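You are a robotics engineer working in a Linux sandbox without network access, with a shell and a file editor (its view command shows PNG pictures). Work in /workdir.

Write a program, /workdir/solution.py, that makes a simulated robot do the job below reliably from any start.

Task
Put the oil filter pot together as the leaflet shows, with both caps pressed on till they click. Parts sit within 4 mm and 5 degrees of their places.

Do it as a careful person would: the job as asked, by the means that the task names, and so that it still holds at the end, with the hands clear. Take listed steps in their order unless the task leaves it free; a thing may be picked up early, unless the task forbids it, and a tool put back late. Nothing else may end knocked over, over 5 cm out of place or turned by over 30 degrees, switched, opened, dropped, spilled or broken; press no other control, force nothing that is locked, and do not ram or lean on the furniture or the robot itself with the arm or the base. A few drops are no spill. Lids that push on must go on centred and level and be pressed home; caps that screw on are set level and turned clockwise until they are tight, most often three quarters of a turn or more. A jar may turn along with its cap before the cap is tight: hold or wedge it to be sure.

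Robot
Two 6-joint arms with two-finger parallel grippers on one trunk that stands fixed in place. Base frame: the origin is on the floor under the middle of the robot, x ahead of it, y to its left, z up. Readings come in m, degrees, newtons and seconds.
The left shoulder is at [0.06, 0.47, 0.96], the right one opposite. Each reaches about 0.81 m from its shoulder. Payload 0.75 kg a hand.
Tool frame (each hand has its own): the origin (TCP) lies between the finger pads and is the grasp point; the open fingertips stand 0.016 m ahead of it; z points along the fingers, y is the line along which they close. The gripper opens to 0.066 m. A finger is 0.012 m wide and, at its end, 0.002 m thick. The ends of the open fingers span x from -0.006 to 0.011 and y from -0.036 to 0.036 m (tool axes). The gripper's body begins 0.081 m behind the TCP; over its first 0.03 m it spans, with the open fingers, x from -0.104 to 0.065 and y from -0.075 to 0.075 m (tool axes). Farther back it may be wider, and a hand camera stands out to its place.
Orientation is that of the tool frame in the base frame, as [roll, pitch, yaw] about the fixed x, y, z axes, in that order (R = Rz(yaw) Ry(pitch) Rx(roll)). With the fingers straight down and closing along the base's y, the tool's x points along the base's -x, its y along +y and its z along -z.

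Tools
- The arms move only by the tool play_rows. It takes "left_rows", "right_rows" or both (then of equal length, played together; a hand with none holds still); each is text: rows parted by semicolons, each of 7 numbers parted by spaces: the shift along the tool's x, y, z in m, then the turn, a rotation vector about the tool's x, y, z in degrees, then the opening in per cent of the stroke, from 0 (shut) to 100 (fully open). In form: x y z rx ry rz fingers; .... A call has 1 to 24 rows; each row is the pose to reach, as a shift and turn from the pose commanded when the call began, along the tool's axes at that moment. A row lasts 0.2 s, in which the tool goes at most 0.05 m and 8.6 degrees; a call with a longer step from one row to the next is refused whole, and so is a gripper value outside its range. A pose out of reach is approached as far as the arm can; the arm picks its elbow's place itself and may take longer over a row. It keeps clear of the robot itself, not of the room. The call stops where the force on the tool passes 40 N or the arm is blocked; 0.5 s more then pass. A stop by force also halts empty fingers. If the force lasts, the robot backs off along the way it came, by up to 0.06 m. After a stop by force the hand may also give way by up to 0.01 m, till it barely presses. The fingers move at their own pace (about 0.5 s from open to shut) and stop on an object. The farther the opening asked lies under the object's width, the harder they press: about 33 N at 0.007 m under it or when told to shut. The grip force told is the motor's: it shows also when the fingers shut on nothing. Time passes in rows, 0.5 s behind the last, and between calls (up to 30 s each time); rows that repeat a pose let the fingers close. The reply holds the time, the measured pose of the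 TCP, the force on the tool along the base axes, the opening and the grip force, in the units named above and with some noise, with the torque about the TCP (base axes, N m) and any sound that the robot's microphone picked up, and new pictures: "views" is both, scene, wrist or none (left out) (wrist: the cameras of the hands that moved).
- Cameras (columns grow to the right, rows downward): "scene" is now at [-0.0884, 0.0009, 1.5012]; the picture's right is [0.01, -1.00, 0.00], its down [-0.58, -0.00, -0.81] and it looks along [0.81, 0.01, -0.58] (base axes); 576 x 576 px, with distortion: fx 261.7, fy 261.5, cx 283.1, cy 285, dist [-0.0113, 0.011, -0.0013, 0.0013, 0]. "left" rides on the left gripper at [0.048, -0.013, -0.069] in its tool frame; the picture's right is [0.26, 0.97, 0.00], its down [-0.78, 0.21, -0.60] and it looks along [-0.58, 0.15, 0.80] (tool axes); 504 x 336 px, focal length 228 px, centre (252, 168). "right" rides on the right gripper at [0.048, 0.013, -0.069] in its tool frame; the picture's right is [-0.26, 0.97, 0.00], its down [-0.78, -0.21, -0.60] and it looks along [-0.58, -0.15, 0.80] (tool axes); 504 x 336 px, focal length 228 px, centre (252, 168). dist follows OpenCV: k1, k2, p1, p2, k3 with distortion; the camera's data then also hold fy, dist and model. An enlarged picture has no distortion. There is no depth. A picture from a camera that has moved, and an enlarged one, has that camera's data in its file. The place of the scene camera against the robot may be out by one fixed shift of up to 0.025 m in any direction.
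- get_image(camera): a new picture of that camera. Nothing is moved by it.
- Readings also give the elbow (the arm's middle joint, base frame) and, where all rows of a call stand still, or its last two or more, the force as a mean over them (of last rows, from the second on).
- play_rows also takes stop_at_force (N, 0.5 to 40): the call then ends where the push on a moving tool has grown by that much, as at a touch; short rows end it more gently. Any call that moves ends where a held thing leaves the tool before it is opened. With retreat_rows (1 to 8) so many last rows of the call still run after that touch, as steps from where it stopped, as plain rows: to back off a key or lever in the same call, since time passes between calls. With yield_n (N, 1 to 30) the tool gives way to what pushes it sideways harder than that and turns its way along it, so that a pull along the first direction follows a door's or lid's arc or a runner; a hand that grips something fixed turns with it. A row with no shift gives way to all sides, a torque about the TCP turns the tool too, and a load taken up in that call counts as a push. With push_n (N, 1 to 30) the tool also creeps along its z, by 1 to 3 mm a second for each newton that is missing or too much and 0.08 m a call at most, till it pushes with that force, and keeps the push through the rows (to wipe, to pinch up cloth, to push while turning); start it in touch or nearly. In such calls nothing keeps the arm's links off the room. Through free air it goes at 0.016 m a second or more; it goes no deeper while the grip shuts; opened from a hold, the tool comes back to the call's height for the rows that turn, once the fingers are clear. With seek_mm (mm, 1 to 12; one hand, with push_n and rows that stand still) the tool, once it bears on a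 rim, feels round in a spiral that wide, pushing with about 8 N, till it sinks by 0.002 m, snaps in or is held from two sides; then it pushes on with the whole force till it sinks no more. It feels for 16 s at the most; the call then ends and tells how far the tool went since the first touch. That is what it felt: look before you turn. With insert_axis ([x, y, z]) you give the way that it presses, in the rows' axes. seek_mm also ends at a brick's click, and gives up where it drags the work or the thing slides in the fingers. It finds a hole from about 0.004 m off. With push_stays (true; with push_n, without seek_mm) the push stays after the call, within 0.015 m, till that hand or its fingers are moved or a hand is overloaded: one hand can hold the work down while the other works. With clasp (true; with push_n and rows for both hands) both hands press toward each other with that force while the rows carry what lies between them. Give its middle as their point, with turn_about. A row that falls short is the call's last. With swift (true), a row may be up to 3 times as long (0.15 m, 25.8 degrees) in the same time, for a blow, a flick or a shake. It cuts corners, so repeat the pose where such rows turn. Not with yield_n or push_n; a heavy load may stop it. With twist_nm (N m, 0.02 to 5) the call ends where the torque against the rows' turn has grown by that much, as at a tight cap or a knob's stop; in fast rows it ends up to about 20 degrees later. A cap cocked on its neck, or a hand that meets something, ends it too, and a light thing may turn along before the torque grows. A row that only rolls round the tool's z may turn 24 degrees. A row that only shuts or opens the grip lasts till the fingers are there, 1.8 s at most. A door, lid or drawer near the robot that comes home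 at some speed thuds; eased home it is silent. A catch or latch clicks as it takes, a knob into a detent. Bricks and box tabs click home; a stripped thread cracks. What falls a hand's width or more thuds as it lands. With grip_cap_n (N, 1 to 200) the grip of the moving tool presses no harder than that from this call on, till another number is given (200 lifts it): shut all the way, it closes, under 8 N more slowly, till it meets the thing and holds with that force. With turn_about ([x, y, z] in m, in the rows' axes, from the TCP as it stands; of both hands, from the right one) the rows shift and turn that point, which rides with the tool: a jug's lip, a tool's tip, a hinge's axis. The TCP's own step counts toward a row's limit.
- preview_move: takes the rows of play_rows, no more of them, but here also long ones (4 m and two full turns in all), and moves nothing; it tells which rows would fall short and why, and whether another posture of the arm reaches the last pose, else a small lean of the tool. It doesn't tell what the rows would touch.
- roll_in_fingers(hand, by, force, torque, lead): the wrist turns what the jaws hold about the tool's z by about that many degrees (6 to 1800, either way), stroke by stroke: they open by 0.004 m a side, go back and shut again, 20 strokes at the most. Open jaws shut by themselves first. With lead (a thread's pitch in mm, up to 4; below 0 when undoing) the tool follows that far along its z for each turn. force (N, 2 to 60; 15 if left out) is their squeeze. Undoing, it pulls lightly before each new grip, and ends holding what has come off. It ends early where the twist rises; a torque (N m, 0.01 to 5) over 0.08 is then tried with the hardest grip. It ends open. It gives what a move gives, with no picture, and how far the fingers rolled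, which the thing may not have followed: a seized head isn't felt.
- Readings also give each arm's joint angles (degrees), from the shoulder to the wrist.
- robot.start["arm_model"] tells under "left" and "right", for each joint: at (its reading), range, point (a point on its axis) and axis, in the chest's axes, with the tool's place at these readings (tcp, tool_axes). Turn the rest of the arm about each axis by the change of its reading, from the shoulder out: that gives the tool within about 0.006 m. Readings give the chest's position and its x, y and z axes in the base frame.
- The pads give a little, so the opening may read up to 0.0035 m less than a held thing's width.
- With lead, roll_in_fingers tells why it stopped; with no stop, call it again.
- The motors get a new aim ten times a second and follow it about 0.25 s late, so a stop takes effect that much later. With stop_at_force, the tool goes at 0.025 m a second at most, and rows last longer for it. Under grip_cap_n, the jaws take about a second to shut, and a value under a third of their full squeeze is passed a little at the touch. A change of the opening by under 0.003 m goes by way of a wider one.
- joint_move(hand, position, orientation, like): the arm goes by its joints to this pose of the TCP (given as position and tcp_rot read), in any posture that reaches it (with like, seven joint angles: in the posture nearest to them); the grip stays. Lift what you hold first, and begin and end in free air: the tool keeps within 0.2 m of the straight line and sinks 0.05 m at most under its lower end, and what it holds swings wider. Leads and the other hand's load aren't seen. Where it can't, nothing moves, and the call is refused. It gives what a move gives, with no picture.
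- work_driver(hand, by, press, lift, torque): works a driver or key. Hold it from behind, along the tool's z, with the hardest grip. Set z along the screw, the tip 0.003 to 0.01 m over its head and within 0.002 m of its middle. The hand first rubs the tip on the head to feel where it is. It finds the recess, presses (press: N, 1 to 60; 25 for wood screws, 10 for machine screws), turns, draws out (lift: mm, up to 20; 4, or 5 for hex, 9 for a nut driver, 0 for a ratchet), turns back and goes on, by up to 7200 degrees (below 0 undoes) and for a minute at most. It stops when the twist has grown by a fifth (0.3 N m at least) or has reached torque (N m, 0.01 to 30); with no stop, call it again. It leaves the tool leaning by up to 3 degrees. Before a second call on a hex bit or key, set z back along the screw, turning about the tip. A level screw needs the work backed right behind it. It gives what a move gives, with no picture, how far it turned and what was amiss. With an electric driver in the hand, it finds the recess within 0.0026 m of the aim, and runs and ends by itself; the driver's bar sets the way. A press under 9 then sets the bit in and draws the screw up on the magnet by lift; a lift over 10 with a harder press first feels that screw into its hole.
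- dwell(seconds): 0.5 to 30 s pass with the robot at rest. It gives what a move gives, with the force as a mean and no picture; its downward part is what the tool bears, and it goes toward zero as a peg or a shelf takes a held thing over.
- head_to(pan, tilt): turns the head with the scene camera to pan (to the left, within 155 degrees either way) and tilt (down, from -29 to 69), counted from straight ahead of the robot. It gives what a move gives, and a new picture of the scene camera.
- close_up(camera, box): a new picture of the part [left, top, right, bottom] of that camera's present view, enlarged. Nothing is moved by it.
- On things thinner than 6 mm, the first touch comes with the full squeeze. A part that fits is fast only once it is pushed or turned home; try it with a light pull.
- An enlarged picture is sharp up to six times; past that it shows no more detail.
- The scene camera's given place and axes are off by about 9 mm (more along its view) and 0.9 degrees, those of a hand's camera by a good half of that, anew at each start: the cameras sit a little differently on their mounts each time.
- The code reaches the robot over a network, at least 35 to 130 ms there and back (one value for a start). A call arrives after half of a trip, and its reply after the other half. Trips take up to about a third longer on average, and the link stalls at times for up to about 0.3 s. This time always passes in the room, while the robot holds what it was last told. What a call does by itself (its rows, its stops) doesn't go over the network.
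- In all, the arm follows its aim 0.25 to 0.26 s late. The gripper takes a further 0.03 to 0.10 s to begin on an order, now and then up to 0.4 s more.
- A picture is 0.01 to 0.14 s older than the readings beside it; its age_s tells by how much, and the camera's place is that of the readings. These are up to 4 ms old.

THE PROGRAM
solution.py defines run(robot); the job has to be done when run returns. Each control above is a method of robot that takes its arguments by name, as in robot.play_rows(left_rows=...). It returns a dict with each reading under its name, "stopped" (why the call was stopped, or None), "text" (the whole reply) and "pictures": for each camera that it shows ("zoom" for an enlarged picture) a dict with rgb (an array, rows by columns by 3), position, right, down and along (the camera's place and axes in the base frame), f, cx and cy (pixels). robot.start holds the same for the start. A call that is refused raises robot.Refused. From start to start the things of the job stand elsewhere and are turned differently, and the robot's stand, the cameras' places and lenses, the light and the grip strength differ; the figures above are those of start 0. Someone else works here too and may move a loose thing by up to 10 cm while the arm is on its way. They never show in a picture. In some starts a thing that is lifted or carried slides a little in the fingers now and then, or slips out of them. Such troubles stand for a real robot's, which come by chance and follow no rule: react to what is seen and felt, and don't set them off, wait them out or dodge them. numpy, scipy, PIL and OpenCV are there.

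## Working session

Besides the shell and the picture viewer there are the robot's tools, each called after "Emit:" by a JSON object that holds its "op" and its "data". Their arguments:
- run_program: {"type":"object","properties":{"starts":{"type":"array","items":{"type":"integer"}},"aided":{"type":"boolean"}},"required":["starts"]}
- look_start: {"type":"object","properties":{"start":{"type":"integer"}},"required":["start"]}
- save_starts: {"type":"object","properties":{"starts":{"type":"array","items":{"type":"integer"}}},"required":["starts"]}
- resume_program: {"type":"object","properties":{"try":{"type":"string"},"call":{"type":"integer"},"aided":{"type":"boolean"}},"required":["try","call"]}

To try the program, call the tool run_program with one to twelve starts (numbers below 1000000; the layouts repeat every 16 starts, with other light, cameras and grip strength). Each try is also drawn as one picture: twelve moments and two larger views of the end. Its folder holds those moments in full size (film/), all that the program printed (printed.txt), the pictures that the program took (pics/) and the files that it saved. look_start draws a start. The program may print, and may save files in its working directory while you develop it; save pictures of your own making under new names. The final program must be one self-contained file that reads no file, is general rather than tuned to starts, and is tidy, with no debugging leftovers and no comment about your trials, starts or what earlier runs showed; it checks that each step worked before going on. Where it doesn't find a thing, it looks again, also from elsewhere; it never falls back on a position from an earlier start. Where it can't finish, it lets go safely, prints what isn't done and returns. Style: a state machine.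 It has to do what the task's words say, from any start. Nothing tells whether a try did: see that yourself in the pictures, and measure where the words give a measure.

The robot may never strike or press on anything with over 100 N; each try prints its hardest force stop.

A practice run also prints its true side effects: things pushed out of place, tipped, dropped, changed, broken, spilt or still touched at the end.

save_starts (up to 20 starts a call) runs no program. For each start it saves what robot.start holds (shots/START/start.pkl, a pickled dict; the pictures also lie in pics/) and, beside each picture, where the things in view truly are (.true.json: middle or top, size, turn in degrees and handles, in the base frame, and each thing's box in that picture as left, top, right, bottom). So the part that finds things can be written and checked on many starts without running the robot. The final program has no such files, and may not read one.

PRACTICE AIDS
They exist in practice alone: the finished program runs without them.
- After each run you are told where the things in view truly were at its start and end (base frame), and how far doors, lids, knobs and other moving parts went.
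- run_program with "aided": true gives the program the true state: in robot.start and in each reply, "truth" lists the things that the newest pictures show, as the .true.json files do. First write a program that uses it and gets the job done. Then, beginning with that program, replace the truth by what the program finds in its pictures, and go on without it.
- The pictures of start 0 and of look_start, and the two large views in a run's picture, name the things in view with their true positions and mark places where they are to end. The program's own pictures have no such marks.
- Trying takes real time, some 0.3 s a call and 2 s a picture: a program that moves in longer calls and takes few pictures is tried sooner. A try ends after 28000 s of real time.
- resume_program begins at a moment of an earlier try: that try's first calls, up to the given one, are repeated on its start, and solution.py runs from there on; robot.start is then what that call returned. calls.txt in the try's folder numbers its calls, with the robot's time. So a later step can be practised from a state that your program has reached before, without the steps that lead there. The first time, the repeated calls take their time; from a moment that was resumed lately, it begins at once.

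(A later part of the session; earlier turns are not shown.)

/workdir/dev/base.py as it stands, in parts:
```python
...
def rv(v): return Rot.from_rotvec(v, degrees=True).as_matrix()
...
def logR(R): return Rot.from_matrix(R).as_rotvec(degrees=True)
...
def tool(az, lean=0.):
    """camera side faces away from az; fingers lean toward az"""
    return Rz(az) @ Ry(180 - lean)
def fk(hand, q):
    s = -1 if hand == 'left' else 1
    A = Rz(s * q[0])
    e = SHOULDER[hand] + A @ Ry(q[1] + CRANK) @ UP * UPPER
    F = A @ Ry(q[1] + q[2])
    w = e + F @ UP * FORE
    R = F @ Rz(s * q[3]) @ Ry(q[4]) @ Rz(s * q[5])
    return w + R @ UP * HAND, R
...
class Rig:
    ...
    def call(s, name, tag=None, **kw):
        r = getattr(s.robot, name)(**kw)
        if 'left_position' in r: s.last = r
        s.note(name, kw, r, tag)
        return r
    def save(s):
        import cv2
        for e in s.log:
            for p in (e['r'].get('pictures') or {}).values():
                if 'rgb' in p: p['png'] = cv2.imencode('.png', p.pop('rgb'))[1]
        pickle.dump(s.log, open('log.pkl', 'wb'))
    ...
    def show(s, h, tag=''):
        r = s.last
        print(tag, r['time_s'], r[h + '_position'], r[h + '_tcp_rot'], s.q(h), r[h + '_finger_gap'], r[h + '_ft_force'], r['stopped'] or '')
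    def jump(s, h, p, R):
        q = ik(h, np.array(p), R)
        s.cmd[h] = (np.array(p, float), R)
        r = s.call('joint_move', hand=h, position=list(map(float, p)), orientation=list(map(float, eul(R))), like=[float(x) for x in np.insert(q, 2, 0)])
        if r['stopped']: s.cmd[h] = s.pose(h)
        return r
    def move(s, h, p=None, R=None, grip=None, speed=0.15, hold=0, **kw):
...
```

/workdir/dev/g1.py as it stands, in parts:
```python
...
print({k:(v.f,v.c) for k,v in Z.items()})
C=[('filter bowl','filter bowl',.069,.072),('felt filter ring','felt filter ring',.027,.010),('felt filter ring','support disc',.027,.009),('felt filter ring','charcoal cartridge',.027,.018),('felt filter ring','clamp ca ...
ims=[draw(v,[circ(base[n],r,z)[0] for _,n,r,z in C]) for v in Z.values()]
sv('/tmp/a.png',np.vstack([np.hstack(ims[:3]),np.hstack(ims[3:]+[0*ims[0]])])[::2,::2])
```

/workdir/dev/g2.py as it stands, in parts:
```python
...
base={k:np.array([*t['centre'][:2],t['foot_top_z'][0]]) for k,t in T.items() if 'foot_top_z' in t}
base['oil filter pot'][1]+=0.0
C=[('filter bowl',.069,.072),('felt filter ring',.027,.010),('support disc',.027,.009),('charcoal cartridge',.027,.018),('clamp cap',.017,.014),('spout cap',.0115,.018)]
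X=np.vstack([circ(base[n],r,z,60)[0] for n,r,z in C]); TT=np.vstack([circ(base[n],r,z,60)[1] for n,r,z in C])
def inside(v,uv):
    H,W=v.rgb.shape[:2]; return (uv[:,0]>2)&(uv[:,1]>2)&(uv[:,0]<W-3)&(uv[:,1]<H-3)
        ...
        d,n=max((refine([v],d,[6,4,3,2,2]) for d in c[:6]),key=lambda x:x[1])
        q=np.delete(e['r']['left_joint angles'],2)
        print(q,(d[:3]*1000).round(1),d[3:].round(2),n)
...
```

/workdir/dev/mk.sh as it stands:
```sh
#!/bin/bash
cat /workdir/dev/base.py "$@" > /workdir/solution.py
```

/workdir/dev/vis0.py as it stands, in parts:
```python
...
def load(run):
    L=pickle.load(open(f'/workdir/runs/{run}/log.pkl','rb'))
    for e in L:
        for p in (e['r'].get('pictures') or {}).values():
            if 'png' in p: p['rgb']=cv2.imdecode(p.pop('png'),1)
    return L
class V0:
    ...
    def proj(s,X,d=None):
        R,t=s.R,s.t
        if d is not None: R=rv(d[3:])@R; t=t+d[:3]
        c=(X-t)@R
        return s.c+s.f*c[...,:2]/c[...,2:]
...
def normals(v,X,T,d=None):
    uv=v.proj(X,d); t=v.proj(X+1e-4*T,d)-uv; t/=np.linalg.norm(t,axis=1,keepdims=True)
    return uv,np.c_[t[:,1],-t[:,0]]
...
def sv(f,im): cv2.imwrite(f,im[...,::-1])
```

```bash
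cd /workdir/dev; python3 - <<'E'
from vis0 import *
L=load('006_start11')
for e in L[-2:]+L[3:5]: print(e['name'],list(e['r'].keys()),e['r']['text'][:100])
E
sed -i "s/    for e in L:\n        if e\['tag'\]!='cal'/X/; s/q=np.delete(e\['r'\]\['left_joint angles'\],2)/q=np.delete(L[[id(x) for x in L].index(id(e))-1]['r']['left_joint angles'],2); e['q']=q/" g2.py; time python3 g2.py
```

```text
joint_move ['stopped', 'text', 'time_s', 'left_position', 'left_tcp_rot', 'left_ft_force', 'left_ft_torque', 'left_finger_gap', 'left_finger_force', 'left_joint angles', 'left_elbow', 'right_position', 'right_tcp_rot', 'right_ft_force', 'right_ft_torque', 'right_finger_gap', 'right_finger_force', 'right_joint angles', 'right_elbow', 'chest position', 'chest axes', 'head pan, tilt', 'truth', 'pictures'] time_s: 59.8
left_position: [0.4239, 0.3638, 1.0942]
left_tcp_rot: [179.0, -0.8, -99.1]
left_ft_forc
get_image ['stopped', 'text', 'taken', 'truth', 'pictures'] taken
head_to ['stopped', 'text', 'time_s', 'left_position', 'left_tcp_rot', 'left_ft_force', 'left_ft_torque', 'left_finger_gap', 'left_finger_force', 'left_joint angles', 'left_elbow', 'right_position', 'right_tcp_rot', 'right_ft_force', 'right_ft_torque', 'right_finger_gap', 'right_finger_force', 'right_joint angles', 'right_elbow', 'chest position', 'chest axes', 'head pan, tilt', 'truth', 'pictures'] time_s: 4.1
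left_position: [0.2526, 0.5609, 1.1773]
left_tcp_rot: [-179.9, -0.6, -160.0]
left_ft_for
close_up ['stopped', 'text', '5.98 times; it has an f, cx and cy of its own', 'truth', 'pictures'] 5.98 times; it has an f, cx and cy of its own
[ 0.0037 -0.0034 -0.0014 -0.5947  1.1642 -0.1526] 326
[-18.  -14.9  94.9   1.3 106.4  14.4] [ 2.3 -1.9  1.3] [-4.95 -3.49  1.69] 172
[ 25.8   5.6  71.7 -17.2 106.  -85.1] [-4.2  4.7 -7.3] [-5.6   1.4   0.99] 242
[57.  12.6 57.3 -9.8 98.9 36. ] [-6.2  0.6  5.8] [-5.05  3.92  0.46] 149
[ 16.3 -19.1 101.3 -29.2  95.3 -98.4] [ -8.    7.8 -11. ] [-6.76 -0.26  1.18] 256
[ 10.8  -4.4  88.9   3.   87.6 -19.4] [-6.4 -1.3 -1. ] [-6.89 -1.02  2.32] 181
[ 41.3  -5.3  87.2  10.1  71.2 159.8] [47.9 26.1 -0.7] [-8.15 10.17  5.81] 86
[-14.6   0.4  87.3   4.  115.5  10.3] [2.4 1.7 0.8] [-5.38 -2.5   2.6 ] 165
[ 29.2  -2.7  88.3 -12.5  92.4  73.1] [ 0.8 -1.2  4.7] [-6.58  1.5   2.05] 247
[ 30.5 -15.7 104.7  19.7  64.2 -37.5] [-12.8  17.8 -41. ] [ 0.44 -3.15  1.11] 17
[-21.5 -24.2  99.    6.1  91.  158.6] [0.3 0.2 4.2] [-4.89 -1.97  3.82] 121
[ 15.3  23.7  54.4  -7.4 121.  -22.5] [-8.1  6.  -4.4] [-6.34 -0.87  1.4 ] 178
[  57.8   24.7   46.3  -22.1  103.2 -112.1] [ 0.9  0.6 -5.2] [-3.86  4.23 -0.47] 57
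[  0.3 -35.7 115.7  -5.5  88.3  22. ] [ 2.2 -7.5  3.1] [-6.25 -1.69  1.74] 195
[  5.9   1.   77.5   5.1 100.9 -74.9] [-6.6  1.  -2.6] [-5.9  -0.94  1.87] 253
[ 44.9  31.4  38.2  -0.3 112.5 -21.2] [-46.9  -0.7   1.5] [ 3.91 -0.46  0.59] 11
[-48.6  -6.3  88.7  30.6 107.4  77.9] [ 3.4 15.2  9.1] [-3.71 -4.77  2.35] 153
[ 17.4  15.7  60.7  -2.3 114.6 -13.7] [-8.   5.7 -2.4] [-6.82 -0.6   1.3 ] 177
[ 49.7  23.   50.5  -6.3 100.5  39.3] [-3.7  0.8  9.2] [-5.83  3.49  1.11] 132
[-17.8 -14.7  95.8   0.3 101.9  13.5] [ 2.5 -1.8  1.1] [-5.01 -3.56  1.81] 153
[  5.3  10.4  71.   13.4 107.5  60.7] [3.3 4.4 7.7] [-6.28 -0.78  2.11] 247
[42.  -4.2 88.8  2.  76.3 -5.5] [-9.5  0.3  1.3] [-5.71  2.7   0.77] 40
[ 13.3 -20.2  96.3 -15.6 103.7  84.3] [ 0.1 -0.9  2.1] [-6.22 -0.37 -0.09] 58
[ 12.6  15.1  63.4  -2.2 114.6  -8.4] [-5.   3.6 -1.8] [-6.45 -0.64  1.47] 192
[ 33.6  -4.6  83.3  14.5  75.7 -29.1] [-0. -0.  0.] [ 0. -0. -0.] 6
[ 19.7 -40.7 120.5 -23.2  85.3  56.4] [ -1.8 -12.    6.3] [-5.05  0.75  0.91] 128
[15.8  4.9 77.4  1.  98.6 96.8] [4.5 4.6 6.9] [-6.63  0.25  2.16] 262
real	0m44.247s
user	0m43.381s
sys	0m1.060s
```

```bash
cd /workdir/dev; cat > g3.py <<'E'
from vis0 import *
out=pickle.load(open('/tmp/g2.pkl','rb'))
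D=[]
for e,d,n in out:
    if e['tag']!='cal' or n<120: continue
    v=V0(e['r']['pictures']['left']); q=e['q']
    p,R=fk('left',q)
    Rt=rv(d[3:])@v.R; tt=v.t+d[:3]
    D.append((q,R.T@v.R,R.T@(v.t-p),Rt,tt,R,p,d))
    print(q,'tool-frame rot err',(R.T@d[3:]).round(1),'tcp err',((tt-rv(d[3:])@(v.t-p)-p)*1000).round(1))
print(np.mean([x[2] for x in D],0),np.mean([x[1] for x in D],0))
def res(x,mode):
    o=[]
    for q,Rc,tc,Rt,tt,_,_,_ in D:
        p,R=fk('left',q+x[:6])
        if mode>0: p=p+x[12:15]
        o.append(np.r_[(p+R@(tc+x[6:9])-tt)*1000,3*logR(R@rv(x[9:12])@Rc@Rt.T)])
    return np.array(o)
for mode in (0,1):
    r=least_squares(lambda x:np.r_[res(x,mode).ravel(),x[6:9]/.005,x[9:12]/.5,x[12:15]/.01],np.zeros(15),loss='soft_l1')
    print(r.x[:6].round(2),(r.x[6:9]*1000).round(1),r.x[9:12].round(2),(r.x[12:]*1000).round(1)); o=res(r.x,mode); o[:,3:]/=3; print(o.round(1) if mode==0 else o.std(0))
E
python3 g3.py
```

```text
[-18.  -14.9  94.9   1.3 106.4  14.4] tool-frame rot err [ 6.2 -0.3 -1. ] tcp err [ 6.  -7.6  0.5]
[ 25.8   5.6  71.7 -17.2 106.  -85.1] tool-frame rot err [ 0.  -5.8 -0.9] tcp err [-5.6 -3.  -4.3]
[57.  12.6 57.3 -9.8 98.9 36. ] tool-frame rot err [ 5.7  2.1 -1.9] tcp err [-10.   -4.    2.4]
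[ 16.3 -19.1 101.3 -29.2  95.3 -98.4] tool-frame rot err [-1.8 -6.2 -2.2] tcp err [-7.2 -1.8 -9. ]
[ 10.8  -4.4  88.9   3.   87.6 -19.4] tool-frame rot err [ 5.  -4.4 -3.1] tcp err [-4.4 -6.2  2.6]
[-14.6   0.4  87.3   4.  115.5  10.3] tool-frame rot err [ 6.5 -0.1 -0. ] tcp err [ 5.3 -5.6 -0.1]
[ 29.2  -2.7  88.3 -12.5  92.4  73.1] tool-frame rot err [ 3.1  5.8 -2.6] tcp err [-2.6 -7.  -1.9]
[-21.5 -24.2  99.    6.1  91.  158.6] tool-frame rot err [-3.7  2.1 -5. ] tcp err [ 4.1 -8.3  4.8]
[ 15.3  23.7  54.4  -7.4 121.  -22.5] tool-frame rot err [ 4.9 -4.4  0.3] tcp err [-6.7 -2.4 -3.3]
[  0.3 -35.7 115.7  -5.5  88.3  22. ] tool-frame rot err [ 5.9  0.8 -3.1] tcp err [  2.9 -12.1   1. ]
[  5.9   1.   77.5   5.1 100.9 -74.9] tool-frame rot err [-0.2 -6.  -1.8] tcp err [-3.8 -4.8  3.3]
[-48.6  -6.3  88.7  30.6 107.4  77.9] tool-frame rot err [ 3.2  5.6 -0.7] tcp err [10.7  9.3  8.5]
[ 17.4  15.7  60.7  -2.3 114.6 -13.7] tool-frame rot err [ 5.7 -4.  -0.2] tcp err [-7.  -2.7 -0.8]
[ 49.7  23.   50.5  -6.3 100.5  39.3] tool-frame rot err [ 6.1  2.6 -2. ] tcp err [-7.6 -4.6  5.5]
[-17.8 -14.7  95.8   0.3 101.9  13.5] tool-frame rot err [ 6.2 -0.4 -1.5] tcp err [ 6.  -7.   0.4]
[  5.3  10.4  71.   13.4 107.5  60.7] tool-frame rot err [ 4.9  4.5 -0.8] tcp err [ 3.5 -4.4  5. ]
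[ 12.6  15.1  63.4  -2.2 114.6  -8.4] tool-frame rot err [ 6.  -2.8 -0.1] tcp err [-4.1 -4.4 -1.1]
[ 19.7 -40.7 120.5 -23.2  85.3  56.4] tool-frame rot err [ 2.7  3.7 -2.4] tcp err [ -3.2 -15.    0.9]
[15.8  4.9 77.4  1.  98.6 96.8] tool-frame rot err [ 0.8  6.6 -2. ] tcp err [ 2.5 -4.1  1.9]
[ 0.04794584 -0.01256621 -0.06957858] [[ 2.57089371e-01 -7.75430725e-01 -5.76723462e-01]
 [ 9.66386348e-01  2.06463449e-01  1.53193171e-01]
 [ 2.81532675e-04 -5.96722566e-01  8.02445768e-01]]
[-2.63 -0.97  1.13  6.26 -1.69  0.18] [ 0.4 -3.  -0.3] [-0.07 -0.14  0.02] [0. 0. 0.]
[[-0.8 -3.3  0.2 -0.2 -0.1  0.1]
 [ 0.7  2.2 -0.2 -0.7 -0.3  0. ]
 [ 8.3 -0.1 -1.8  0.5 -0.1  0. ]
 [ 1.  -4.  -1.1  0.3  0.4 -0. ]
 [ 3.4 -1.7  1.6  0.4  0.4  0.1]
 [-2.4 -3.3  1.4 -0.  -0.7  0.2]
 [ 1.2  0.  -1.4  0.5  0.   0. ]
 [-1.3  2.5 -1.2 -0.2 -1.7 -2.4]
 [ 6.7 -0.1  3.4  0.1  0.7 -0.1]
 [-1.5 -2.9 -3.3  0.2 -0.1 -0.1]
 [ 1.6  0.3 -0.1 -0.5 -0.2 -0.1]
 [-3.  -9.1  2.8  0.6 -0.6  0.5]
 [ 6.6 -2.5  2.9  0.6  0.7  0. ]
 [ 7.9  0.8 -3.5  0.7 -0.2 -0.2]
 [-0.9 -3.6  0.3 -0.2  0.   0.1]
 [ 0.6 -0.8  1.9  0.1 -0.2  0.2]
 [ 3.6 -1.   2.6  0.2  0.2  0.1]
 [ 0.1  2.4 -9.  -1.1 -0.3  0.3]
 [-0.  -1.1  0.5  0.4 -0.1 -0.1]]
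[-1.82 -0.07 -0.23  6.34 -1.36  1.03] [ 0.9 -4.1  0.2] [-0.05 -0.12  0.03] [-4.5  7.6 -1.6]
[1.42105282 2.62558752 2.31180762 0.50183401 0.52024498 0.56587312]
```

```bash
cd /workdir/dev; cat > g4.py <<'E'
from g2 import *
import matplotlib; matplotlib.use('Agg'); import matplotlib.pyplot as plt
out=pickle.load(open('/tmp/g2.pkl','rb'))
VS=[(V0(list(e['r']['pictures'].values())[0],0.8),d,e['name']) for e,d,n in out if n>145]
def emap(c,rs,zs,vs):
    S=np.zeros((len(zs),len(rs)))
    a=np.radians(np.arange(0,360,5)); t=np.c_[-np.sin(a),np.cos(a),0*a]
    X=np.stack(np.broadcast_arrays(c[0]+rs[None,:,None]*np.cos(a),c[1]+rs[None,:,None]*np.sin(a),c[2]+zs[:,None,None]+0*a),-1)
    Xf=X.reshape(-1,3); Tf=np.broadcast_to(t,X.shape).reshape(-1,3)
    for v,d,nm in vs:
        if not inside(v,v.proj(c[None]+[0,0,zs.mean()],d)).all(): continue
        uv,n=normals(v,Xf,Tf,d); P=uv.astype(np.float32).reshape(len(zs),-1,2)
        gx=cv2.remap(v.gx,P[...,0],P[...,1],1).reshape(-1,3); gy=cv2.remap(v.gy,P[...,0],P[...,1],1).reshape(-1,3)
        dn=np.linalg.norm(gx*n[:,:1]+gy*n[:,1:],axis=1); dt=np.linalg.norm(gy*n[:,:1]-gx*n[:,1:],axis=1)
        S+=(np.clip(dn-2*dt,0,None)/(dn+0.02)).reshape(X.shape[:3]).mean(2)*(3 if nm=='close_up' else 1)
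    return S
fig,ax=plt.subplots(2,2,figsize=(16,13))
for a,(n,zr) in zip(ax.ravel(),[('filter bowl',(-.005,.08)),('oil filter pot',(0.06,.135)),('mesh strainer',(-.005,.04)),('oil pot lid',(-.005,.06))]):
    rs=np.arange(0.002,0.075,.0004); zs=np.arange(*zr,.0005)
    a.imshow(emap(base[n],rs,zs,VS),origin='lower',extent=[rs[0]*1e3,rs[-1]*1e3,zs[0]*1e3,zs[-1]*1e3]); a.set_title(n)
plt.tight_layout(); plt.savefig('/tmp/a.png',dpi=80)
E
python3 g4.py
```

```text
Traceback (most recent call last):
  File "/workdir/dev/g4.py", line 2, in <module>
    import matplotlib; matplotlib.use('Agg'); import matplotlib.pyplot as plt
    ^^^^^^^^^^^^^^^^^
ModuleNotFoundError: No module named 'matplotlib'
```

```bash
cd /workdir/dev; python3 - <<'E'
s=open('g4.py').read()
s=s.replace("import matplotlib; matplotlib.use('Agg'); import matplotlib.pyplot as plt\n","")
s=s[:s.index('fig,ax')]+'''
def plot(S,rs,zs,k=8):
    im=cv2.applyColorMap((S/S.max()*255).astype(np.uint8),cv2.COLORMAP_INFERNO)[::-1,:,::-1]
    im=cv2.resize(im,(int((rs[-1]-rs[0])*1000*k),int((zs[-1]-zs[0])*1000*k)),interpolation=cv2.INTER_CUBIC).copy()
    for r in range(10,80,10):
        x=int((r-rs[0]*1000)*k); cv2.line(im,(x,0),(x,8),(0,255,0)); cv2.putText(im,str(r),(x,20),0,.4,(0,255,0))
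    for z in range(0,140,10):
        y=int((zs[-1]*1000-z)*k); cv2.line(im,(0,y),(8,y),(0,255,0)); cv2.putText(im,str(z),(10,y),0,.4,(0,255,0))
    from scipy.ndimage import maximum_filter
    pk=np.argwhere((S==maximum_filter(S,9))&(S>.35*S.max()))
    print([(round(rs[j]*1e3,1),round(zs[i]*1e3,1),round(S[i,j]/S.max(),2)) for i,j in pk].__repr__().replace('np.float64','').replace('(','').replace(')',''))
    return cv2.copyMakeBorder(im,0,700-im.shape[0],0,0,0)
ims=[]
for n,zr in [('filter bowl',(-.005,.08)),('oil filter pot',(0.06,.135)),('mesh strainer',(-.005,.04)),('oil pot lid',(-.005,.06))]:
    rs=np.arange(0.002,0.075,.0004); zs=np.arange(*zr,.0005)
    ims.append(plot(emap(base[n],rs,zs,VS),rs,zs))
sv('/tmp/a.png',np.vstack([np.hstack(ims[:2]),np.hstack(ims[2:])[:530]]))
'''
open('g4.py','w').write(s)
E
python3 g4.py
```

```text
[51.6, 2.5, 0.45, 45.6, 8.5, 0.37, 59.2, 34.5, 0.35, 6.0, 50.0, 0.51, 2.4, 52.5, 0.94, 59.6, 64.0, 0.51, 58.4, 72.0, 1.0, 68.8, 72.0, 1.0]
[64.8, 123.5, 1.0]
[62.0, -5.0, 0.39, 58.0, -1.0, 0.44, 6.8, 2.5, 0.62, 67.6, 2.5, 0.52, 10.8, 3.5, 0.44, 64.0, 6.5, 0.54, 50.4, 10.5, 0.47, 73.2, 11.5, 0.56, 54.4, 16.5, 1.0, 69.2, 16.5, 0.97, 2.0, 22.5, 0.4, 74.0, 24.0, 0.43, 60.4, 25.5, 0.46, 5.2, 29.5, 0.36, 38.4, 33.0, 0.36]
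[59.6, -4.0, 0.49, 64.8, -3.5, 0.55, 12.4, 8.0, 0.38, 53.6, 9.5, 0.49, 68.8, 10.0, 1.0, 12.8, 16.0, 0.4, 61.2, 17.5, 0.45, 8.4, 27.5, 0.51, 5.2, 29.5, 0.39, 34.0, 30.0, 0.48, 39.6, 36.0, 0.42, 2.4, 36.5, 0.39, 22.4, 41.5, 0.39, 20.0, 44.5, 0.37, 14.4, 48.5, 0.81]
```

View /tmp/a.png

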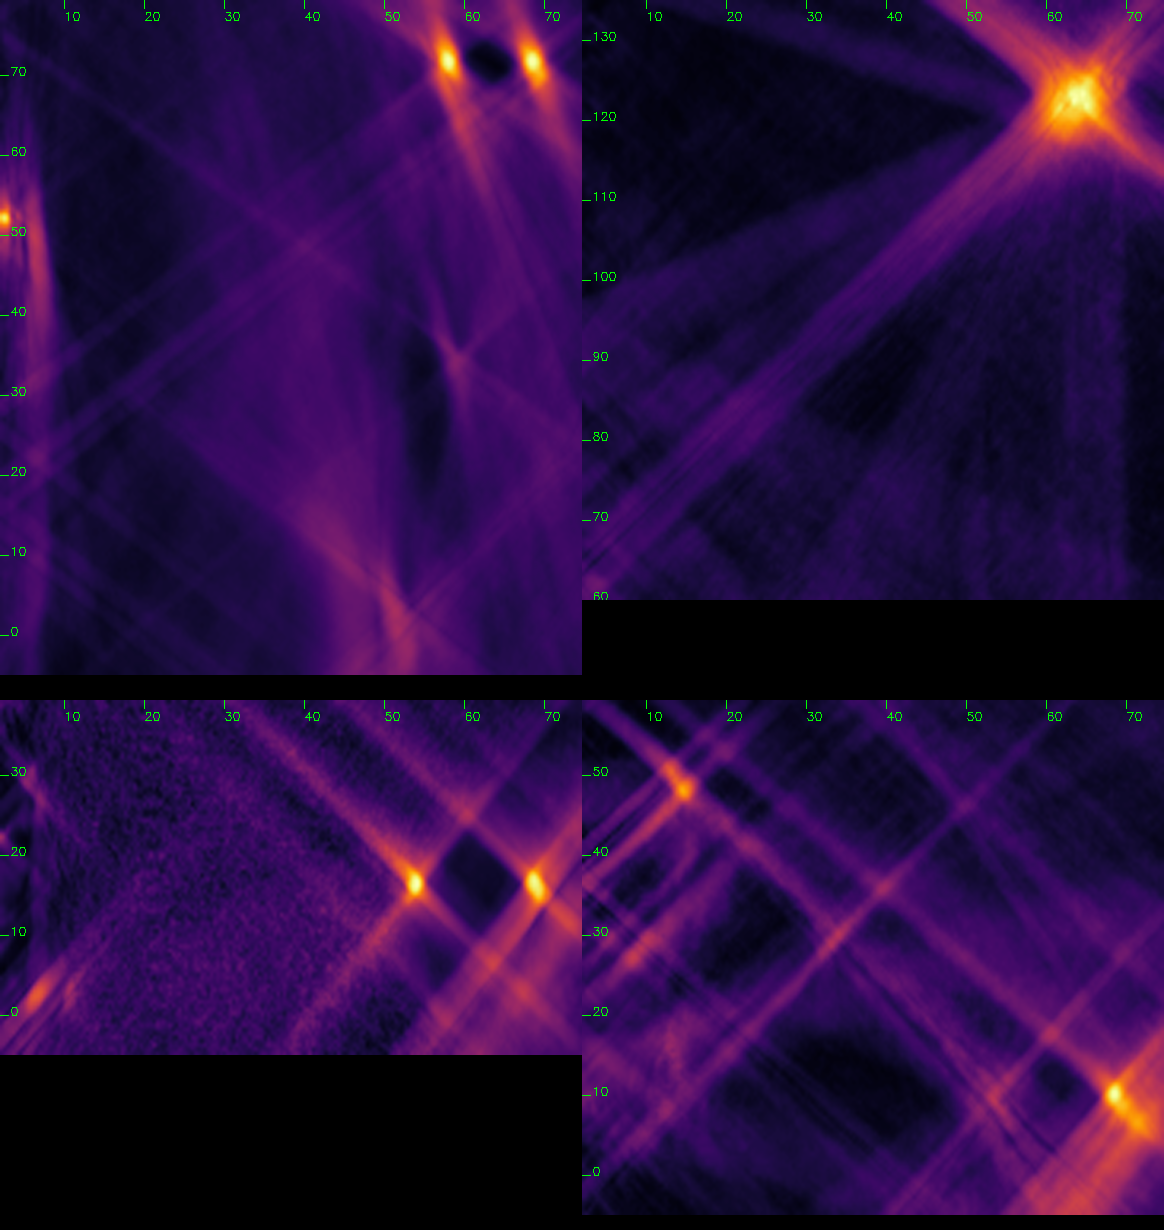

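```bash
cd /workdir
cat > dev/e2.py <<'E'
def run(robot):
    g = Rig(robot)
    try: main(g)
    finally: g.save()
def main(g):
    g.jump('left', [0.42, 0.36, 1.32], tool(-15, 60)); g.jump('right', [0.42, -0.3, 1.32], tool(15, 60))
    for h in ['left', 'right']:
        for gr in [100, 75, 50, 25]:
            g.move(h, grip=gr, hold=2); g.show(h)
            g.call('get_image', camera=h, tag='fing')
            if gr in (100, 25): g.call('close_up', camera=h, box=[126, 40, 378, 208], tag='fing')
        g.move(h, grip=100)
E
dev/mk.sh dev/e2.py
```

```text
(no output)
```

Emit:
{"op": "run_program", "data": {"starts": [0]}}

```text
start 0: the program ran to its end; ended at 17 s after 24 calls; force stops 0; side effects: none; picture: runs/007_start0/film.png
truly, at the start (base frame, m): oil filter pot middle [0.51, -0.032, 0.988], turned -90.0 degrees; filter bowl middle [0.512, 0.418, 0.962], turned -85.0 degrees; support disc middle [0.463, 0.207, 0.93], turned 103.0 degrees; felt filter ring middle [0.607, 0.266, 0.927], turned 147.0 degrees; charcoal cartridge middle [0.426, 0.288, 0.935], turned -113.0 degrees; mesh strainer middle [0.487, -0.264, 0.941], turned -175.0 degrees; oil pot lid middle [0.532, -0.431, 0.951], turned 97.0 degrees; clamp cap middle [0.622, 0.096, 0.921], turned 101.0 degrees; spout cap middle [0.383, 0.111, 0.923], turned 38.0 degrees; oil pot board middle [0.495, -0.03, 0.92], turned -90.0 degrees
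truly, at the end (base frame, m): oil filter pot middle [0.51, -0.032, 0.988], turned -90.0 degrees; filter bowl middle [0.512, 0.418, 0.962], turned -85.0 degrees; support disc middle [0.463, 0.207, 0.93], turned 103.0 degrees; felt filter ring middle [0.607, 0.266, 0.927], turned 147.0 degrees; charcoal cartridge middle [0.426, 0.288, 0.935], turned -113.0 degrees; mesh strainer middle [0.487, -0.264, 0.941], turned -175.0 degrees; oil pot lid middle [0.532, -0.431, 0.951], turned 97.0 degrees; clamp cap middle [0.622, 0.096, 0.921], turned 101.0 degrees; spout cap middle [0.383, 0.111, 0.923], turned 38.0 degrees
 4.9 [0.4255, 0.3575, 1.3112] [180.0, 58.4, 165.0] [ 18.8 -19.7  78.9  -3.7  62.6   3.6] 0.066 [2.5, -1.4, 3.3] 
 6.4 [0.4256, 0.3575, 1.3114] [-180.0, 58.5, 165.0] [ 18.8 -19.7  79.   -3.7  62.4   3.6] 0.05 [3.3, -0.8, 3.0] 
 7.8 [0.4258, 0.3574, 1.3116] [-180.0, 58.6, 165.0] [ 18.8 -19.8  79.   -3.7  62.3   3.6] 0.033 [2.9, -1.9, 4.4] 
 9.2 [0.425, 0.3576, 1.3113] [180.0, 58.7, 165.0] [ 18.8 -20.   79.4  -3.7  62.1   3.6] 0.017 [2.4, -0.2, 3.7] 
 11.3 [0.4239, -0.2961, 1.3108] [-179.7, 58.4, -164.6] [ 33.  -15.3  75.2 -16.9  64.   17. ] 0.066 [2.9, 1.0, 3.0] 
 12.8 [0.4239, -0.2962, 1.3108] [-179.7, 58.4, -164.6] [ 33.  -15.3  75.2 -16.9  64.   17. ] 0.05 [3.0, 2.0, 2.4] 
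 14.2 [0.4238, -0.2962, 1.3109] [-179.6, 58.5, -164.5] [ 33.  -15.3  75.2 -16.9  64.   16.9] 0.033 [2.8, 1.7, 3.0] 
 15.6 [0.4239, -0.2961, 1.3107] [-179.6, 58.6, -164.4] [ 33.  -15.4  75.4 -16.9  63.7  16.9] 0.0159 [1.7, 1.5, 1.0]
```

```bash
cd /workdir/dev; cat > f1.py <<'E'
from vis0 import *
L=load('007_start0')
P=[list(e['r']['pictures'].values())[0] for e in L if e['name']=='get_image']
ims=[]
for p in (P[0],P[2],P[4],P[6]):
    im=((p['rgb']/255.)**.5*255).astype(np.uint8); im=cv2.resize(im,None,fx=1.5,fy=1.5,interpolation=cv2.INTER_CUBIC)
    for x in range(0,504,50):
        cv2.line(im,(int(x*1.5),0),(int(x*1.5),6),(0,255,0)); cv2.putText(im,str(x),(int(x*1.5),16),0,.35,(0,160,0))
    for y in range(50,336,50):
        cv2.line(im,(0,int(y*1.5)),(6,int(y*1.5)),(0,255,0)); cv2.putText(im,str(y),(8,int(y*1.5)),0,.35,(0,255,0))
    ims.append(im); print(p['f'])
sv('/tmp/a.png',np.vstack([np.hstack(ims[:2]),np.hstack(ims[2:])]))
E
python3 f1.py
```

```text
227.5
227.5
227.5
227.5
```

View /tmp/a.png

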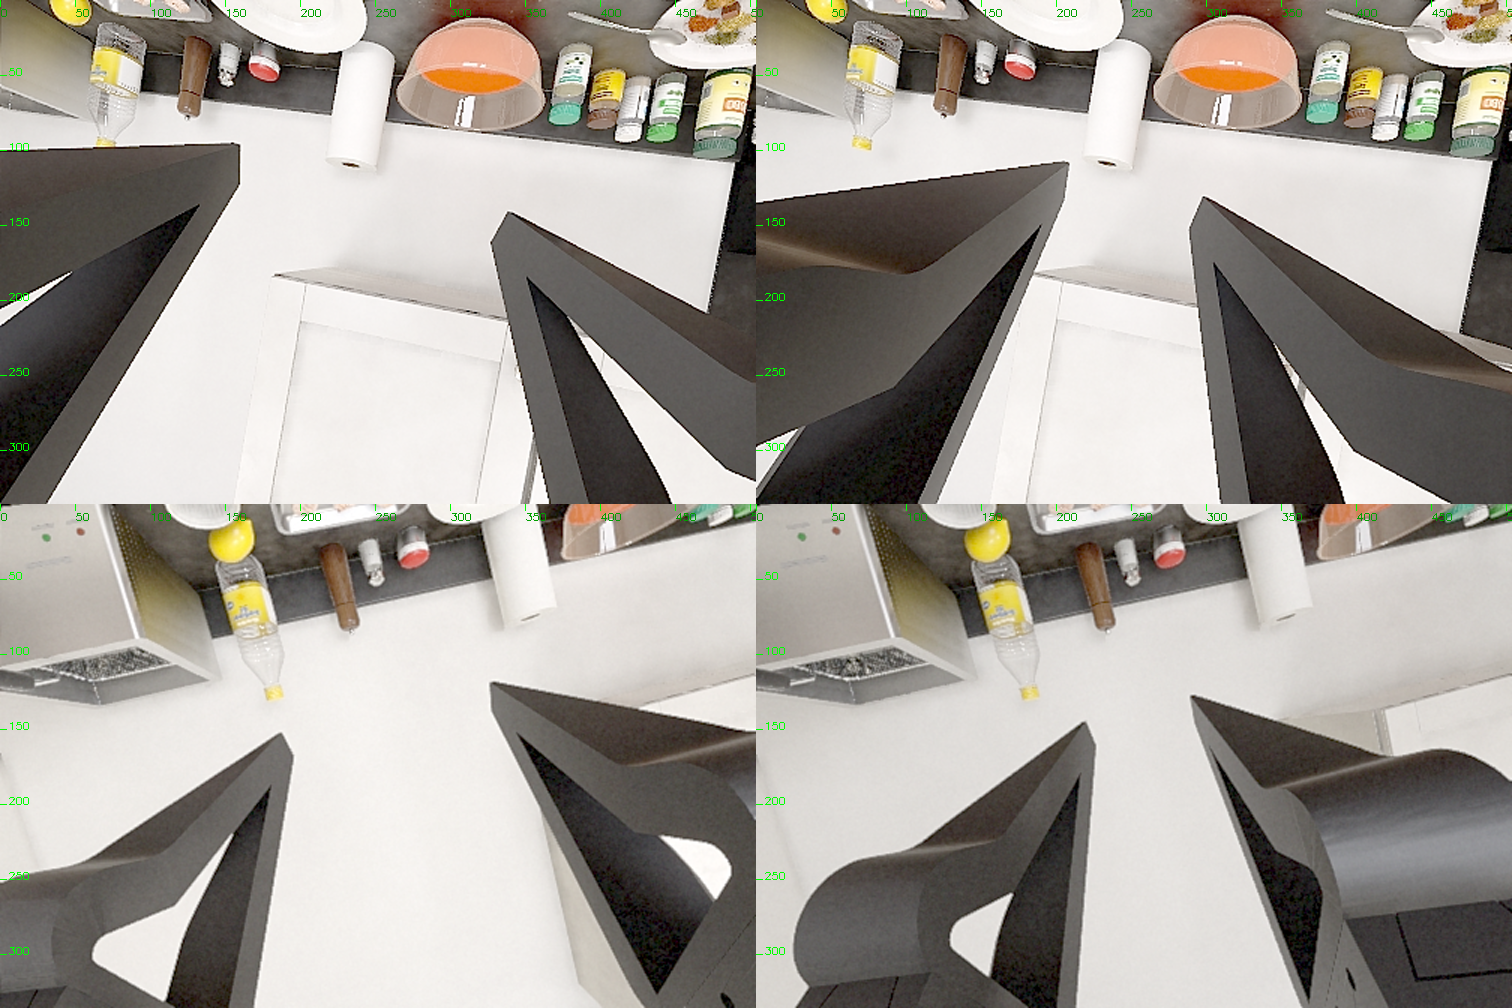

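```bash
mkdir -p /workdir/src; cd /workdir/src; cat > 10_geometry.py <<'E'
from dataclasses import dataclass, field

import cv2
import numpy as np
from scipy.optimize import least_squares
from scipy.spatial.transform import Rotation

MM = 0.001
UP = np.array([0.0, 0.0, 1.0])
COUNTER_Z, BOARD_Z = 0.914, 0.926


# ---------------------------------------------------------------- geometry

def unit(v):
    return v / np.linalg.norm(v, axis=-1, keepdims=True)


def turn(vector):
    """Rotation matrix of a rotation vector in degrees."""
    return Rotation.from_rotvec(np.array(vector, float), degrees=True).as_matrix()


def turn_vector(matrix):
    return Rotation.from_matrix(matrix).as_rotvec(degrees=True)


def about_z(angle):
    c, s = np.cos(np.radians(angle)), np.sin(np.radians(angle))
    return np.array([[c, -s, 0], [s, c, 0], [0, 0, 1]])


def about_y(angle):
    c, s = np.cos(np.radians(angle)), np.sin(np.radians(angle))
    return np.array([[c, 0, s], [0, 1, 0], [-s, 0, c]])


def turn_onto(a, b):
    """The smallest rotation that takes direction a to direction b."""
    axis = np.cross(a, b)
    sine = np.linalg.norm(axis)
    return turn(axis / sine * np.degrees(np.arctan2(sine, a @ b))) if sine > 1e-9 else np.eye(3)


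def angle_between(a, b):
    return np.degrees(np.arctan2(np.linalg.norm(np.cross(a, b)), a @ b))


def bearing(v):
    return np.degrees(np.arctan2(v[1], v[0]))


def heading(angle):
    return about_z(angle)[:, 0]


def wrap(angle):
    return (angle + 180) % 360 - 180


def frame(position=(0, 0, 0), rotation=None):
    pose = np.eye(4)
    pose[:3, 3] = position
    if rotation is not None:
        pose[:3, :3] = rotation
    return pose


def inverse(pose):
    return frame(-pose[:3, :3].T @ pose[:3, 3], pose[:3, :3].T)


def apply(pose, points):
    return np.asarray(points) @ pose[:3, :3].T + pose[:3, 3]


def shifted(pose, shift):
    return frame(pose[:3, 3] + shift, pose[:3, :3])


def raised(pose, height):
    return shifted(pose, UP * height)


def blend(a, b, share):
    """The pose that lies the given share of the way from a to b."""
    rotation = turn(share * turn_vector(b[:3, :3] @ a[:3, :3].T)) @ a[:3, :3]
    return frame(a[:3, 3] + share * (b[:3, 3] - a[:3, 3]), rotation)


def separation(a, b):
    """Distance and angle between two poses."""
    return np.linalg.norm(a[:3, 3] - b[:3, 3]), np.linalg.norm(turn_vector(a[:3, :3] @ b[:3, :3].T))


def span(limit, step):
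    count = int(round(limit / step))
    return np.arange(-count, count + 1) * step


def lattice(*axes):
    return np.stack(np.meshgrid(*axes, indexing='ij'), -1).reshape(-1, len(axes))


def sample_line(a, b, count):
    """Points along a line, with its direction at each."""
    a, b = np.asarray(a, float), np.asarray(b, float)
    return a + (np.arange(count)[:, None] + 0.5) / count * (b - a), np.tile(unit(b - a), (count, 1))


def join(pieces):
    return tuple(np.concatenate(column) for column in zip(*pieces))
E
cat > 30_vision.py <<'E'


# ---------------------------------------------------------------- pictures

def camera_pose(picture):
    u, _, vt = np.linalg.svd(np.column_stack([picture['right'], picture['down'], picture['along']]))
    return frame(picture['position'], u @ vt)


class View:
    """A picture with its camera's pose, its colour gradients and a mask of what the robot hides."""

    BINS = 12

    def __init__(self, rgb, focal, centre, pose):
        self.rgb, self.focal, self.centre, self.pose = rgb, focal, np.asarray(centre, float), pose
        self.size = np.array(rgb.shape[1::-1])
        tone = cv2.GaussianBlur(np.sqrt(rgb.astype(np.float32) / 255 + 0.02), (0, 0), 1.1)
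        self.gx = cv2.Sobel(tone, cv2.CV_32F, 1, 0, scale=1 / 8)
        self.gy = cv2.Sobel(tone, cv2.CV_32F, 0, 1, scale=1 / 8)
        self.grain = max(0.002, float(np.percentile(np.sqrt((self.gx ** 2 + self.gy ** 2).sum(2))[::3, ::3], 35)))
        self.hidden = np.zeros(rgb.shape[:2], np.uint8)
        self._maps = {}

    @classmethod
    def of(cls, picture, pose):
        return cls(picture['rgb'], picture['f'], (picture['cx'] - 0.5, picture['cy'] - 0.5), pose)

    @property
    def eye(self):
        return self.pose[:3, 3]

    def local(self, points):
        return (points - self.eye) @ self.pose[:3, :3]

    def project(self, points):
        p = self.local(points)
        return self.centre + self.focal * p[..., :2] / np.maximum(p[..., 2:], 1e-3)

    def on_level(self, pixels, height):
        """Where the rays of these pixels meet a level plane."""
        rays = np.column_stack([(pixels - self.centre) / self.focal, np.ones(len(pixels))]) @ self.pose[:3, :3].T
        return self.eye + rays * ((height - self.eye[2]) / np.minimum(rays[:, 2:], -1e-3))

    def pixel_size(self, point):
        return self.local(point)[2] / self.focal

    def normals(self, points, tangents):
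        pixels = self.project(points)
        along = unit(self.project(points + 1e-4 * tangents) - pixels + 1e-12)
        return pixels, np.stack([along[..., 1], -along[..., 0]], -1)

    def index(self, pixels):
        pixels = np.clip(np.rint(pixels), 0, self.size - 1).astype(np.int32)
        return pixels[..., 1], pixels[..., 0]

    def shows(self, pixels):
        within = ((pixels > 3) & (pixels < self.size - 4)).all(-1)
        return within & (self.hidden[self.index(pixels)] == 0)

    def colours(self, points):
        pixels = self.project(points)
        return self.rgb[self.index(pixels[self.shows(pixels)])].astype(float)

    def hide(self, corners, margin=3):
        """Mask the convex body with these corners."""
        corners = corners[self.local(corners)[:, 2] > 0.004]
        if len(corners) > 2:
            hull = cv2.convexHull(np.clip(self.project(corners), -20000, 20000).astype(np.int32))
            cv2.fillConvexPoly(self.hidden, hull, 1)
            cv2.polylines(self.hidden, [hull], True, 1, 2 * margin + 1)

    def strength(self, slope):
        """How surely a gradient of this size is an edge, from 0 to 1."""
        excess = np.maximum(slope - 2 * self.grain, 0)
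        return excess / (excess + 2 * self.grain)

    def edge_maps(self, slack):
        """For each direction, a map of the edges that lie within some pixels."""
        if slack not in self._maps:
            xx, yy, xy = (self.gx ** 2).sum(2), (self.gy ** 2).sum(2), (self.gx * self.gy).sum(2)
            direction, slope = 0.5 * np.arctan2(2 * xy, xx - yy), np.sqrt(xx + yy)
            u, v = np.meshgrid(*(np.arange(n, dtype=np.float32) for n in self.size))
            du, dv = np.cos(direction), np.sin(direction)
            crest = np.ones(slope.shape, bool)
            for side in (1, -1):
                crest &= slope >= cv2.remap(slope, u + side * du, v + side * dv, cv2.INTER_LINEAR)
            sure = self.strength(slope) * crest * (self.hidden == 0)
            sure[:2] = sure[-2:] = sure[:, :2] = sure[:, -2:] = 0
            maps = []
            for k in range(self.BINS):
                agree = np.clip((np.cos(2 * (direction - k * np.pi / self.BINS)) - 0.7) / 0.2, 0, 1)
                near = cv2.dilate((sure * agree).astype(np.float32), np.ones((2 * slack + 1,) * 2, np.uint8))
                near = cv2.GaussianBlur(near, (0, 0), 0.4 + 0.4 * slack)
                maps.append(near - 0.7 * cv2.blur(near, (8 * slack + 9,) * 2))
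            self._maps[slack] = np.stack(maps)
        return self._maps[slack]

    def edge_scores(self, points, tangents, shifts, slack):
        """How well an outline lies on edges after each of the shifts."""
        maps = self.edge_maps(slack)
        normals = self.normals(points + shifts.mean(0), tangents)[1]
        bins = np.rint(np.arctan2(normals[:, 1], normals[:, 0]) / np.pi * self.BINS).astype(int) % self.BINS
        scores = []
        for chunk in np.array_split(shifts, len(shifts) * len(points) // 200000 + 1):
            scores.append(maps[(bins, *self.index(self.project(points + chunk[:, None])))].mean(1))
        return np.concatenate(scores)

    def nearest_edges(self, pixels, normals, reach):
        """Offset along each normal to the likeliest edge, and how sure that edge is."""
        steps = span(reach, 0.5)
        grid = (pixels[:, None] + steps[:, None] * normals[:, None]).astype(np.float32)
        gx, gy = (cv2.remap(g, grid[..., 0], grid[..., 1], cv2.INTER_CUBIC) for g in (self.gx, self.gy))
        nx, ny = normals[:, None, :1], normals[:, None, 1:]
        across = np.linalg.norm(gx * nx + gy * ny, axis=2)
        along = np.linalg.norm(gy * nx - gx * ny, axis=2)[:, 1:-1]
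        before, middle, after = across[:, :-2], across[:, 1:-1], across[:, 2:]
        sure = self.strength(middle) * ((middle > before) & (middle >= after) & (middle > 2 * along))
        best = (np.arange(len(pixels)), (sure * np.exp(-2 * (steps[1:-1] / reach) ** 2)).argmax(1))
        bend = np.minimum(before[best] - 2 * middle[best] + after[best], -1e-9)
        return steps[1:-1][best[1]] + np.clip(0.25 * (before[best] - after[best]) / bend, -0.25, 0.25), sure[best]


@dataclass
class Fit:
    pose: np.ndarray
    support: float = 0.0
    seen: float = 0.0


def fit_outline(view, outline, start, expected, spread, reaches):
    """Move a body until its outline lies on the picture's edges.

    outline(pose) gives the visible edge points and their directions in the body's frame, and the share of the
    whole outline that they make up. spread is how far the pose may lie from the expected one (m, degrees).
    """
    pose, stiffness = start.copy(), np.diag(1 / np.asarray(spread, float) ** 2)
    for reach in reaches:
        points, tangents, seen = outline(pose)
        if len(points) < 12:
            return Fit(pose)
        pixels, normals = view.normals(apply(pose, points), tangents @ pose[:3, :3].T)
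        offsets, sure = view.nearest_edges(pixels, normals, reach)
        targets = pixels + offsets[:, None] * normals
        for _ in range(4):
            world = apply(pose, points)
            local = view.local(world)
            errors = ((view.project(world) - targets) * normals).sum(1)
            slant = -(normals * local[:, :2]).sum(1) / local[:, 2]
            pull = (np.column_stack([normals, slant]) * view.focal / local[:, 2:]) @ view.pose[:3, :3].T
            jacobian = np.hstack([pull, np.radians(np.cross(world - pose[:3, 3], pull))])
            weights = sure / (1 + (errors / max(0.5, reach / 4)) ** 2) * min(1, 60 / len(points)) / 0.5 ** 2
            away = np.r_[pose[:3, 3] - expected[:3, 3], turn_vector(pose[:3, :3] @ expected[:3, :3].T)]
            step = -np.linalg.solve(jacobian.T @ (weights[:, None] * jacobian) + stiffness,
                                    jacobian.T @ (weights * errors) + stiffness @ away)
            pose = frame(pose[:3, 3] + step[:3], turn(step[3:]) @ pose[:3, :3])
    return Fit(pose, float(np.mean(np.minimum(1.6 * sure, 1) * np.exp(-(errors / 1.2) ** 2))), seen)


def peaks(places, scores, count, apart):
    """The best-scoring places, no two of them close together."""
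    chosen = []
    for i in np.argsort(-scores)[:4000]:
        if all(np.linalg.norm(places[i] - places[j]) > apart for j in chosen):
            chosen.append(i)
            if len(chosen) == count:
                break
    return chosen
E
cd ../dev; cat > lib.py <<'E'
import glob,pickle,sys,os,time
for f in sorted(glob.glob('/workdir/src/*.py')): exec(compile(open(f).read(),f,'exec'))
def load(run):
    d=glob.glob(f'/workdir/runs/{run}*')[0]
    L=pickle.load(open(d+'/log.pkl','rb'))
    for e in L:
        for p in (e['r'].get('pictures') or {}).values():
            if 'png' in p: p['rgb']=cv2.imdecode(p.pop('png'),1)
    return L
def sv(f,im): cv2.imwrite(f,im[...,::-1])
def dots(v,Xs,k=1,col=(0,255,0),im=None):
    if im is None: im=cv2.resize(v.rgb,None,fx=k,fy=k,interpolation=cv2.INTER_CUBIC)
    for X in Xs:
        for u in (v.project(X)+.5)*k-.5:
            if np.all(np.abs(u)<5000): cv2.circle(im,(int(u[0]*16),int(u[1]*16)),10,col,-1,cv2.LINE_AA,4)
    return im
def tile(ims,cols,w=None):
    if w: ims=[cv2.resize(i,(w,int(i.shape[0]*w/i.shape[1])),interpolation=cv2.INTER_AREA) for i in ims]
    H=max(i.shape[0] for i in ims); W=max(i.shape[1] for i in ims)
    M=np.zeros((H*((len(ims)+cols-1)//cols),W*cols,3),np.uint8)
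    for k,i in enumerate(ims): M[(k//cols)*H:(k//cols)*H+i.shape[0],(k%cols)*W:(k%cols)*W+i.shape[1]]=i
    return M
np.set_printoptions(suppress=True,linewidth=200,legacy='1.25')
E
cat > f2.py <<'E'
from lib import *
def mount(d,h):
    m=d['arm_model'][h]; T=frame(np.array(m['tcp'])+d['chest position'],np.array(m['tool_axes']).T)
    return inverse(T)@camera_pose(d['pictures'][h])
S=[pickle.load(open(f'/workdir/shots/{s}/start.pkl','rb')) for s in range(16)]
for h in ['left','right']:
    M=np.array([mount(d,h) for d in S]); print(h,M.mean(0).round(5),M.std(0).max(0).round(5))
print([ (d['pictures']['left']['f'],d['pictures']['right']['f'],d['pictures']['scene']['f'],d['pictures']['left'].get('dist')) for d in S])
M={h:mount(S[0],h) for h in ['left','right']}
# triangulate hand-picked corners (left camera, start 0)
f=227.5
def pr(X,dt): 
    p=(np.array(X)-M['left'][:3,3]-dt)@M['left'][:3,:3]; return np.array([252,168])+f*p[:2]/p[2]
obs={'A':[(-33,159.5,96),(33,339,141),(-16.5,208.5,108),(16.5,298,131.5)],'B':[(-33,159.5,122),(33,327,161),(16.5,289,151)]}
for k,o in obs.items():
    r=least_squares(lambda x:np.concatenate([pr([x[0],x[1]+y*MM,x[2]],0)-[u,v] for y,u,v in o]),[0,0,.016]); print(k,r.x.round(4),r.fun.round(1))
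E
python3 f2.py
```

```text
left [[ 0.25614 -0.77557 -0.57697  0.04767]
 [ 0.96664  0.2055   0.15289 -0.01264]
 [-0.00001 -0.59688  0.80231 -0.06953]
 [ 0.       0.       0.       1.     ]] [0.00073 0.00074 0.00075 0.00058]
right [[-0.25587 -0.77563 -0.57699  0.04764]
 [ 0.96671 -0.20534 -0.15264  0.01258]
 [-0.00009 -0.59683  0.80234 -0.06883]
 [ 0.       0.       0.       1.     ]] [0.00076 0.00077 0.00079 0.00049]
[(227.5, 227.5, 261.7, None), (227.5, 227.5, 264.1, None), (227.5, 227.5, 735.6, None), (227.5, 227.5, 251.8, None), (227.5, 227.5, 762.7, None), (227.5, 227.5, 285.3, None), (227.5, 227.5, 659.9, None), (227.5, 227.5, 258.9, None), (227.5, 227.5, 762.7, None), (227.5, 227.5, 762.7, None), (227.5, 227.5, 761.2, None), (227.5, 227.5, 220.2, None), (227.5, 227.5, 237.2, None), (227.5, 227.5, 666.0, None), (227.5, 227.5, 242.4, None), (227.5, 227.5, 670.8, None)]
A [ 0.0144 -0.0028  0.0054] [-0.2  0.4  0.  -0.3  0.   0.6  0.2 -0.8]
B [ 0.0046 -0.0027  0.0061] [ 0.  -0.1  0.2 -0.5 -0.2  0.6]
```

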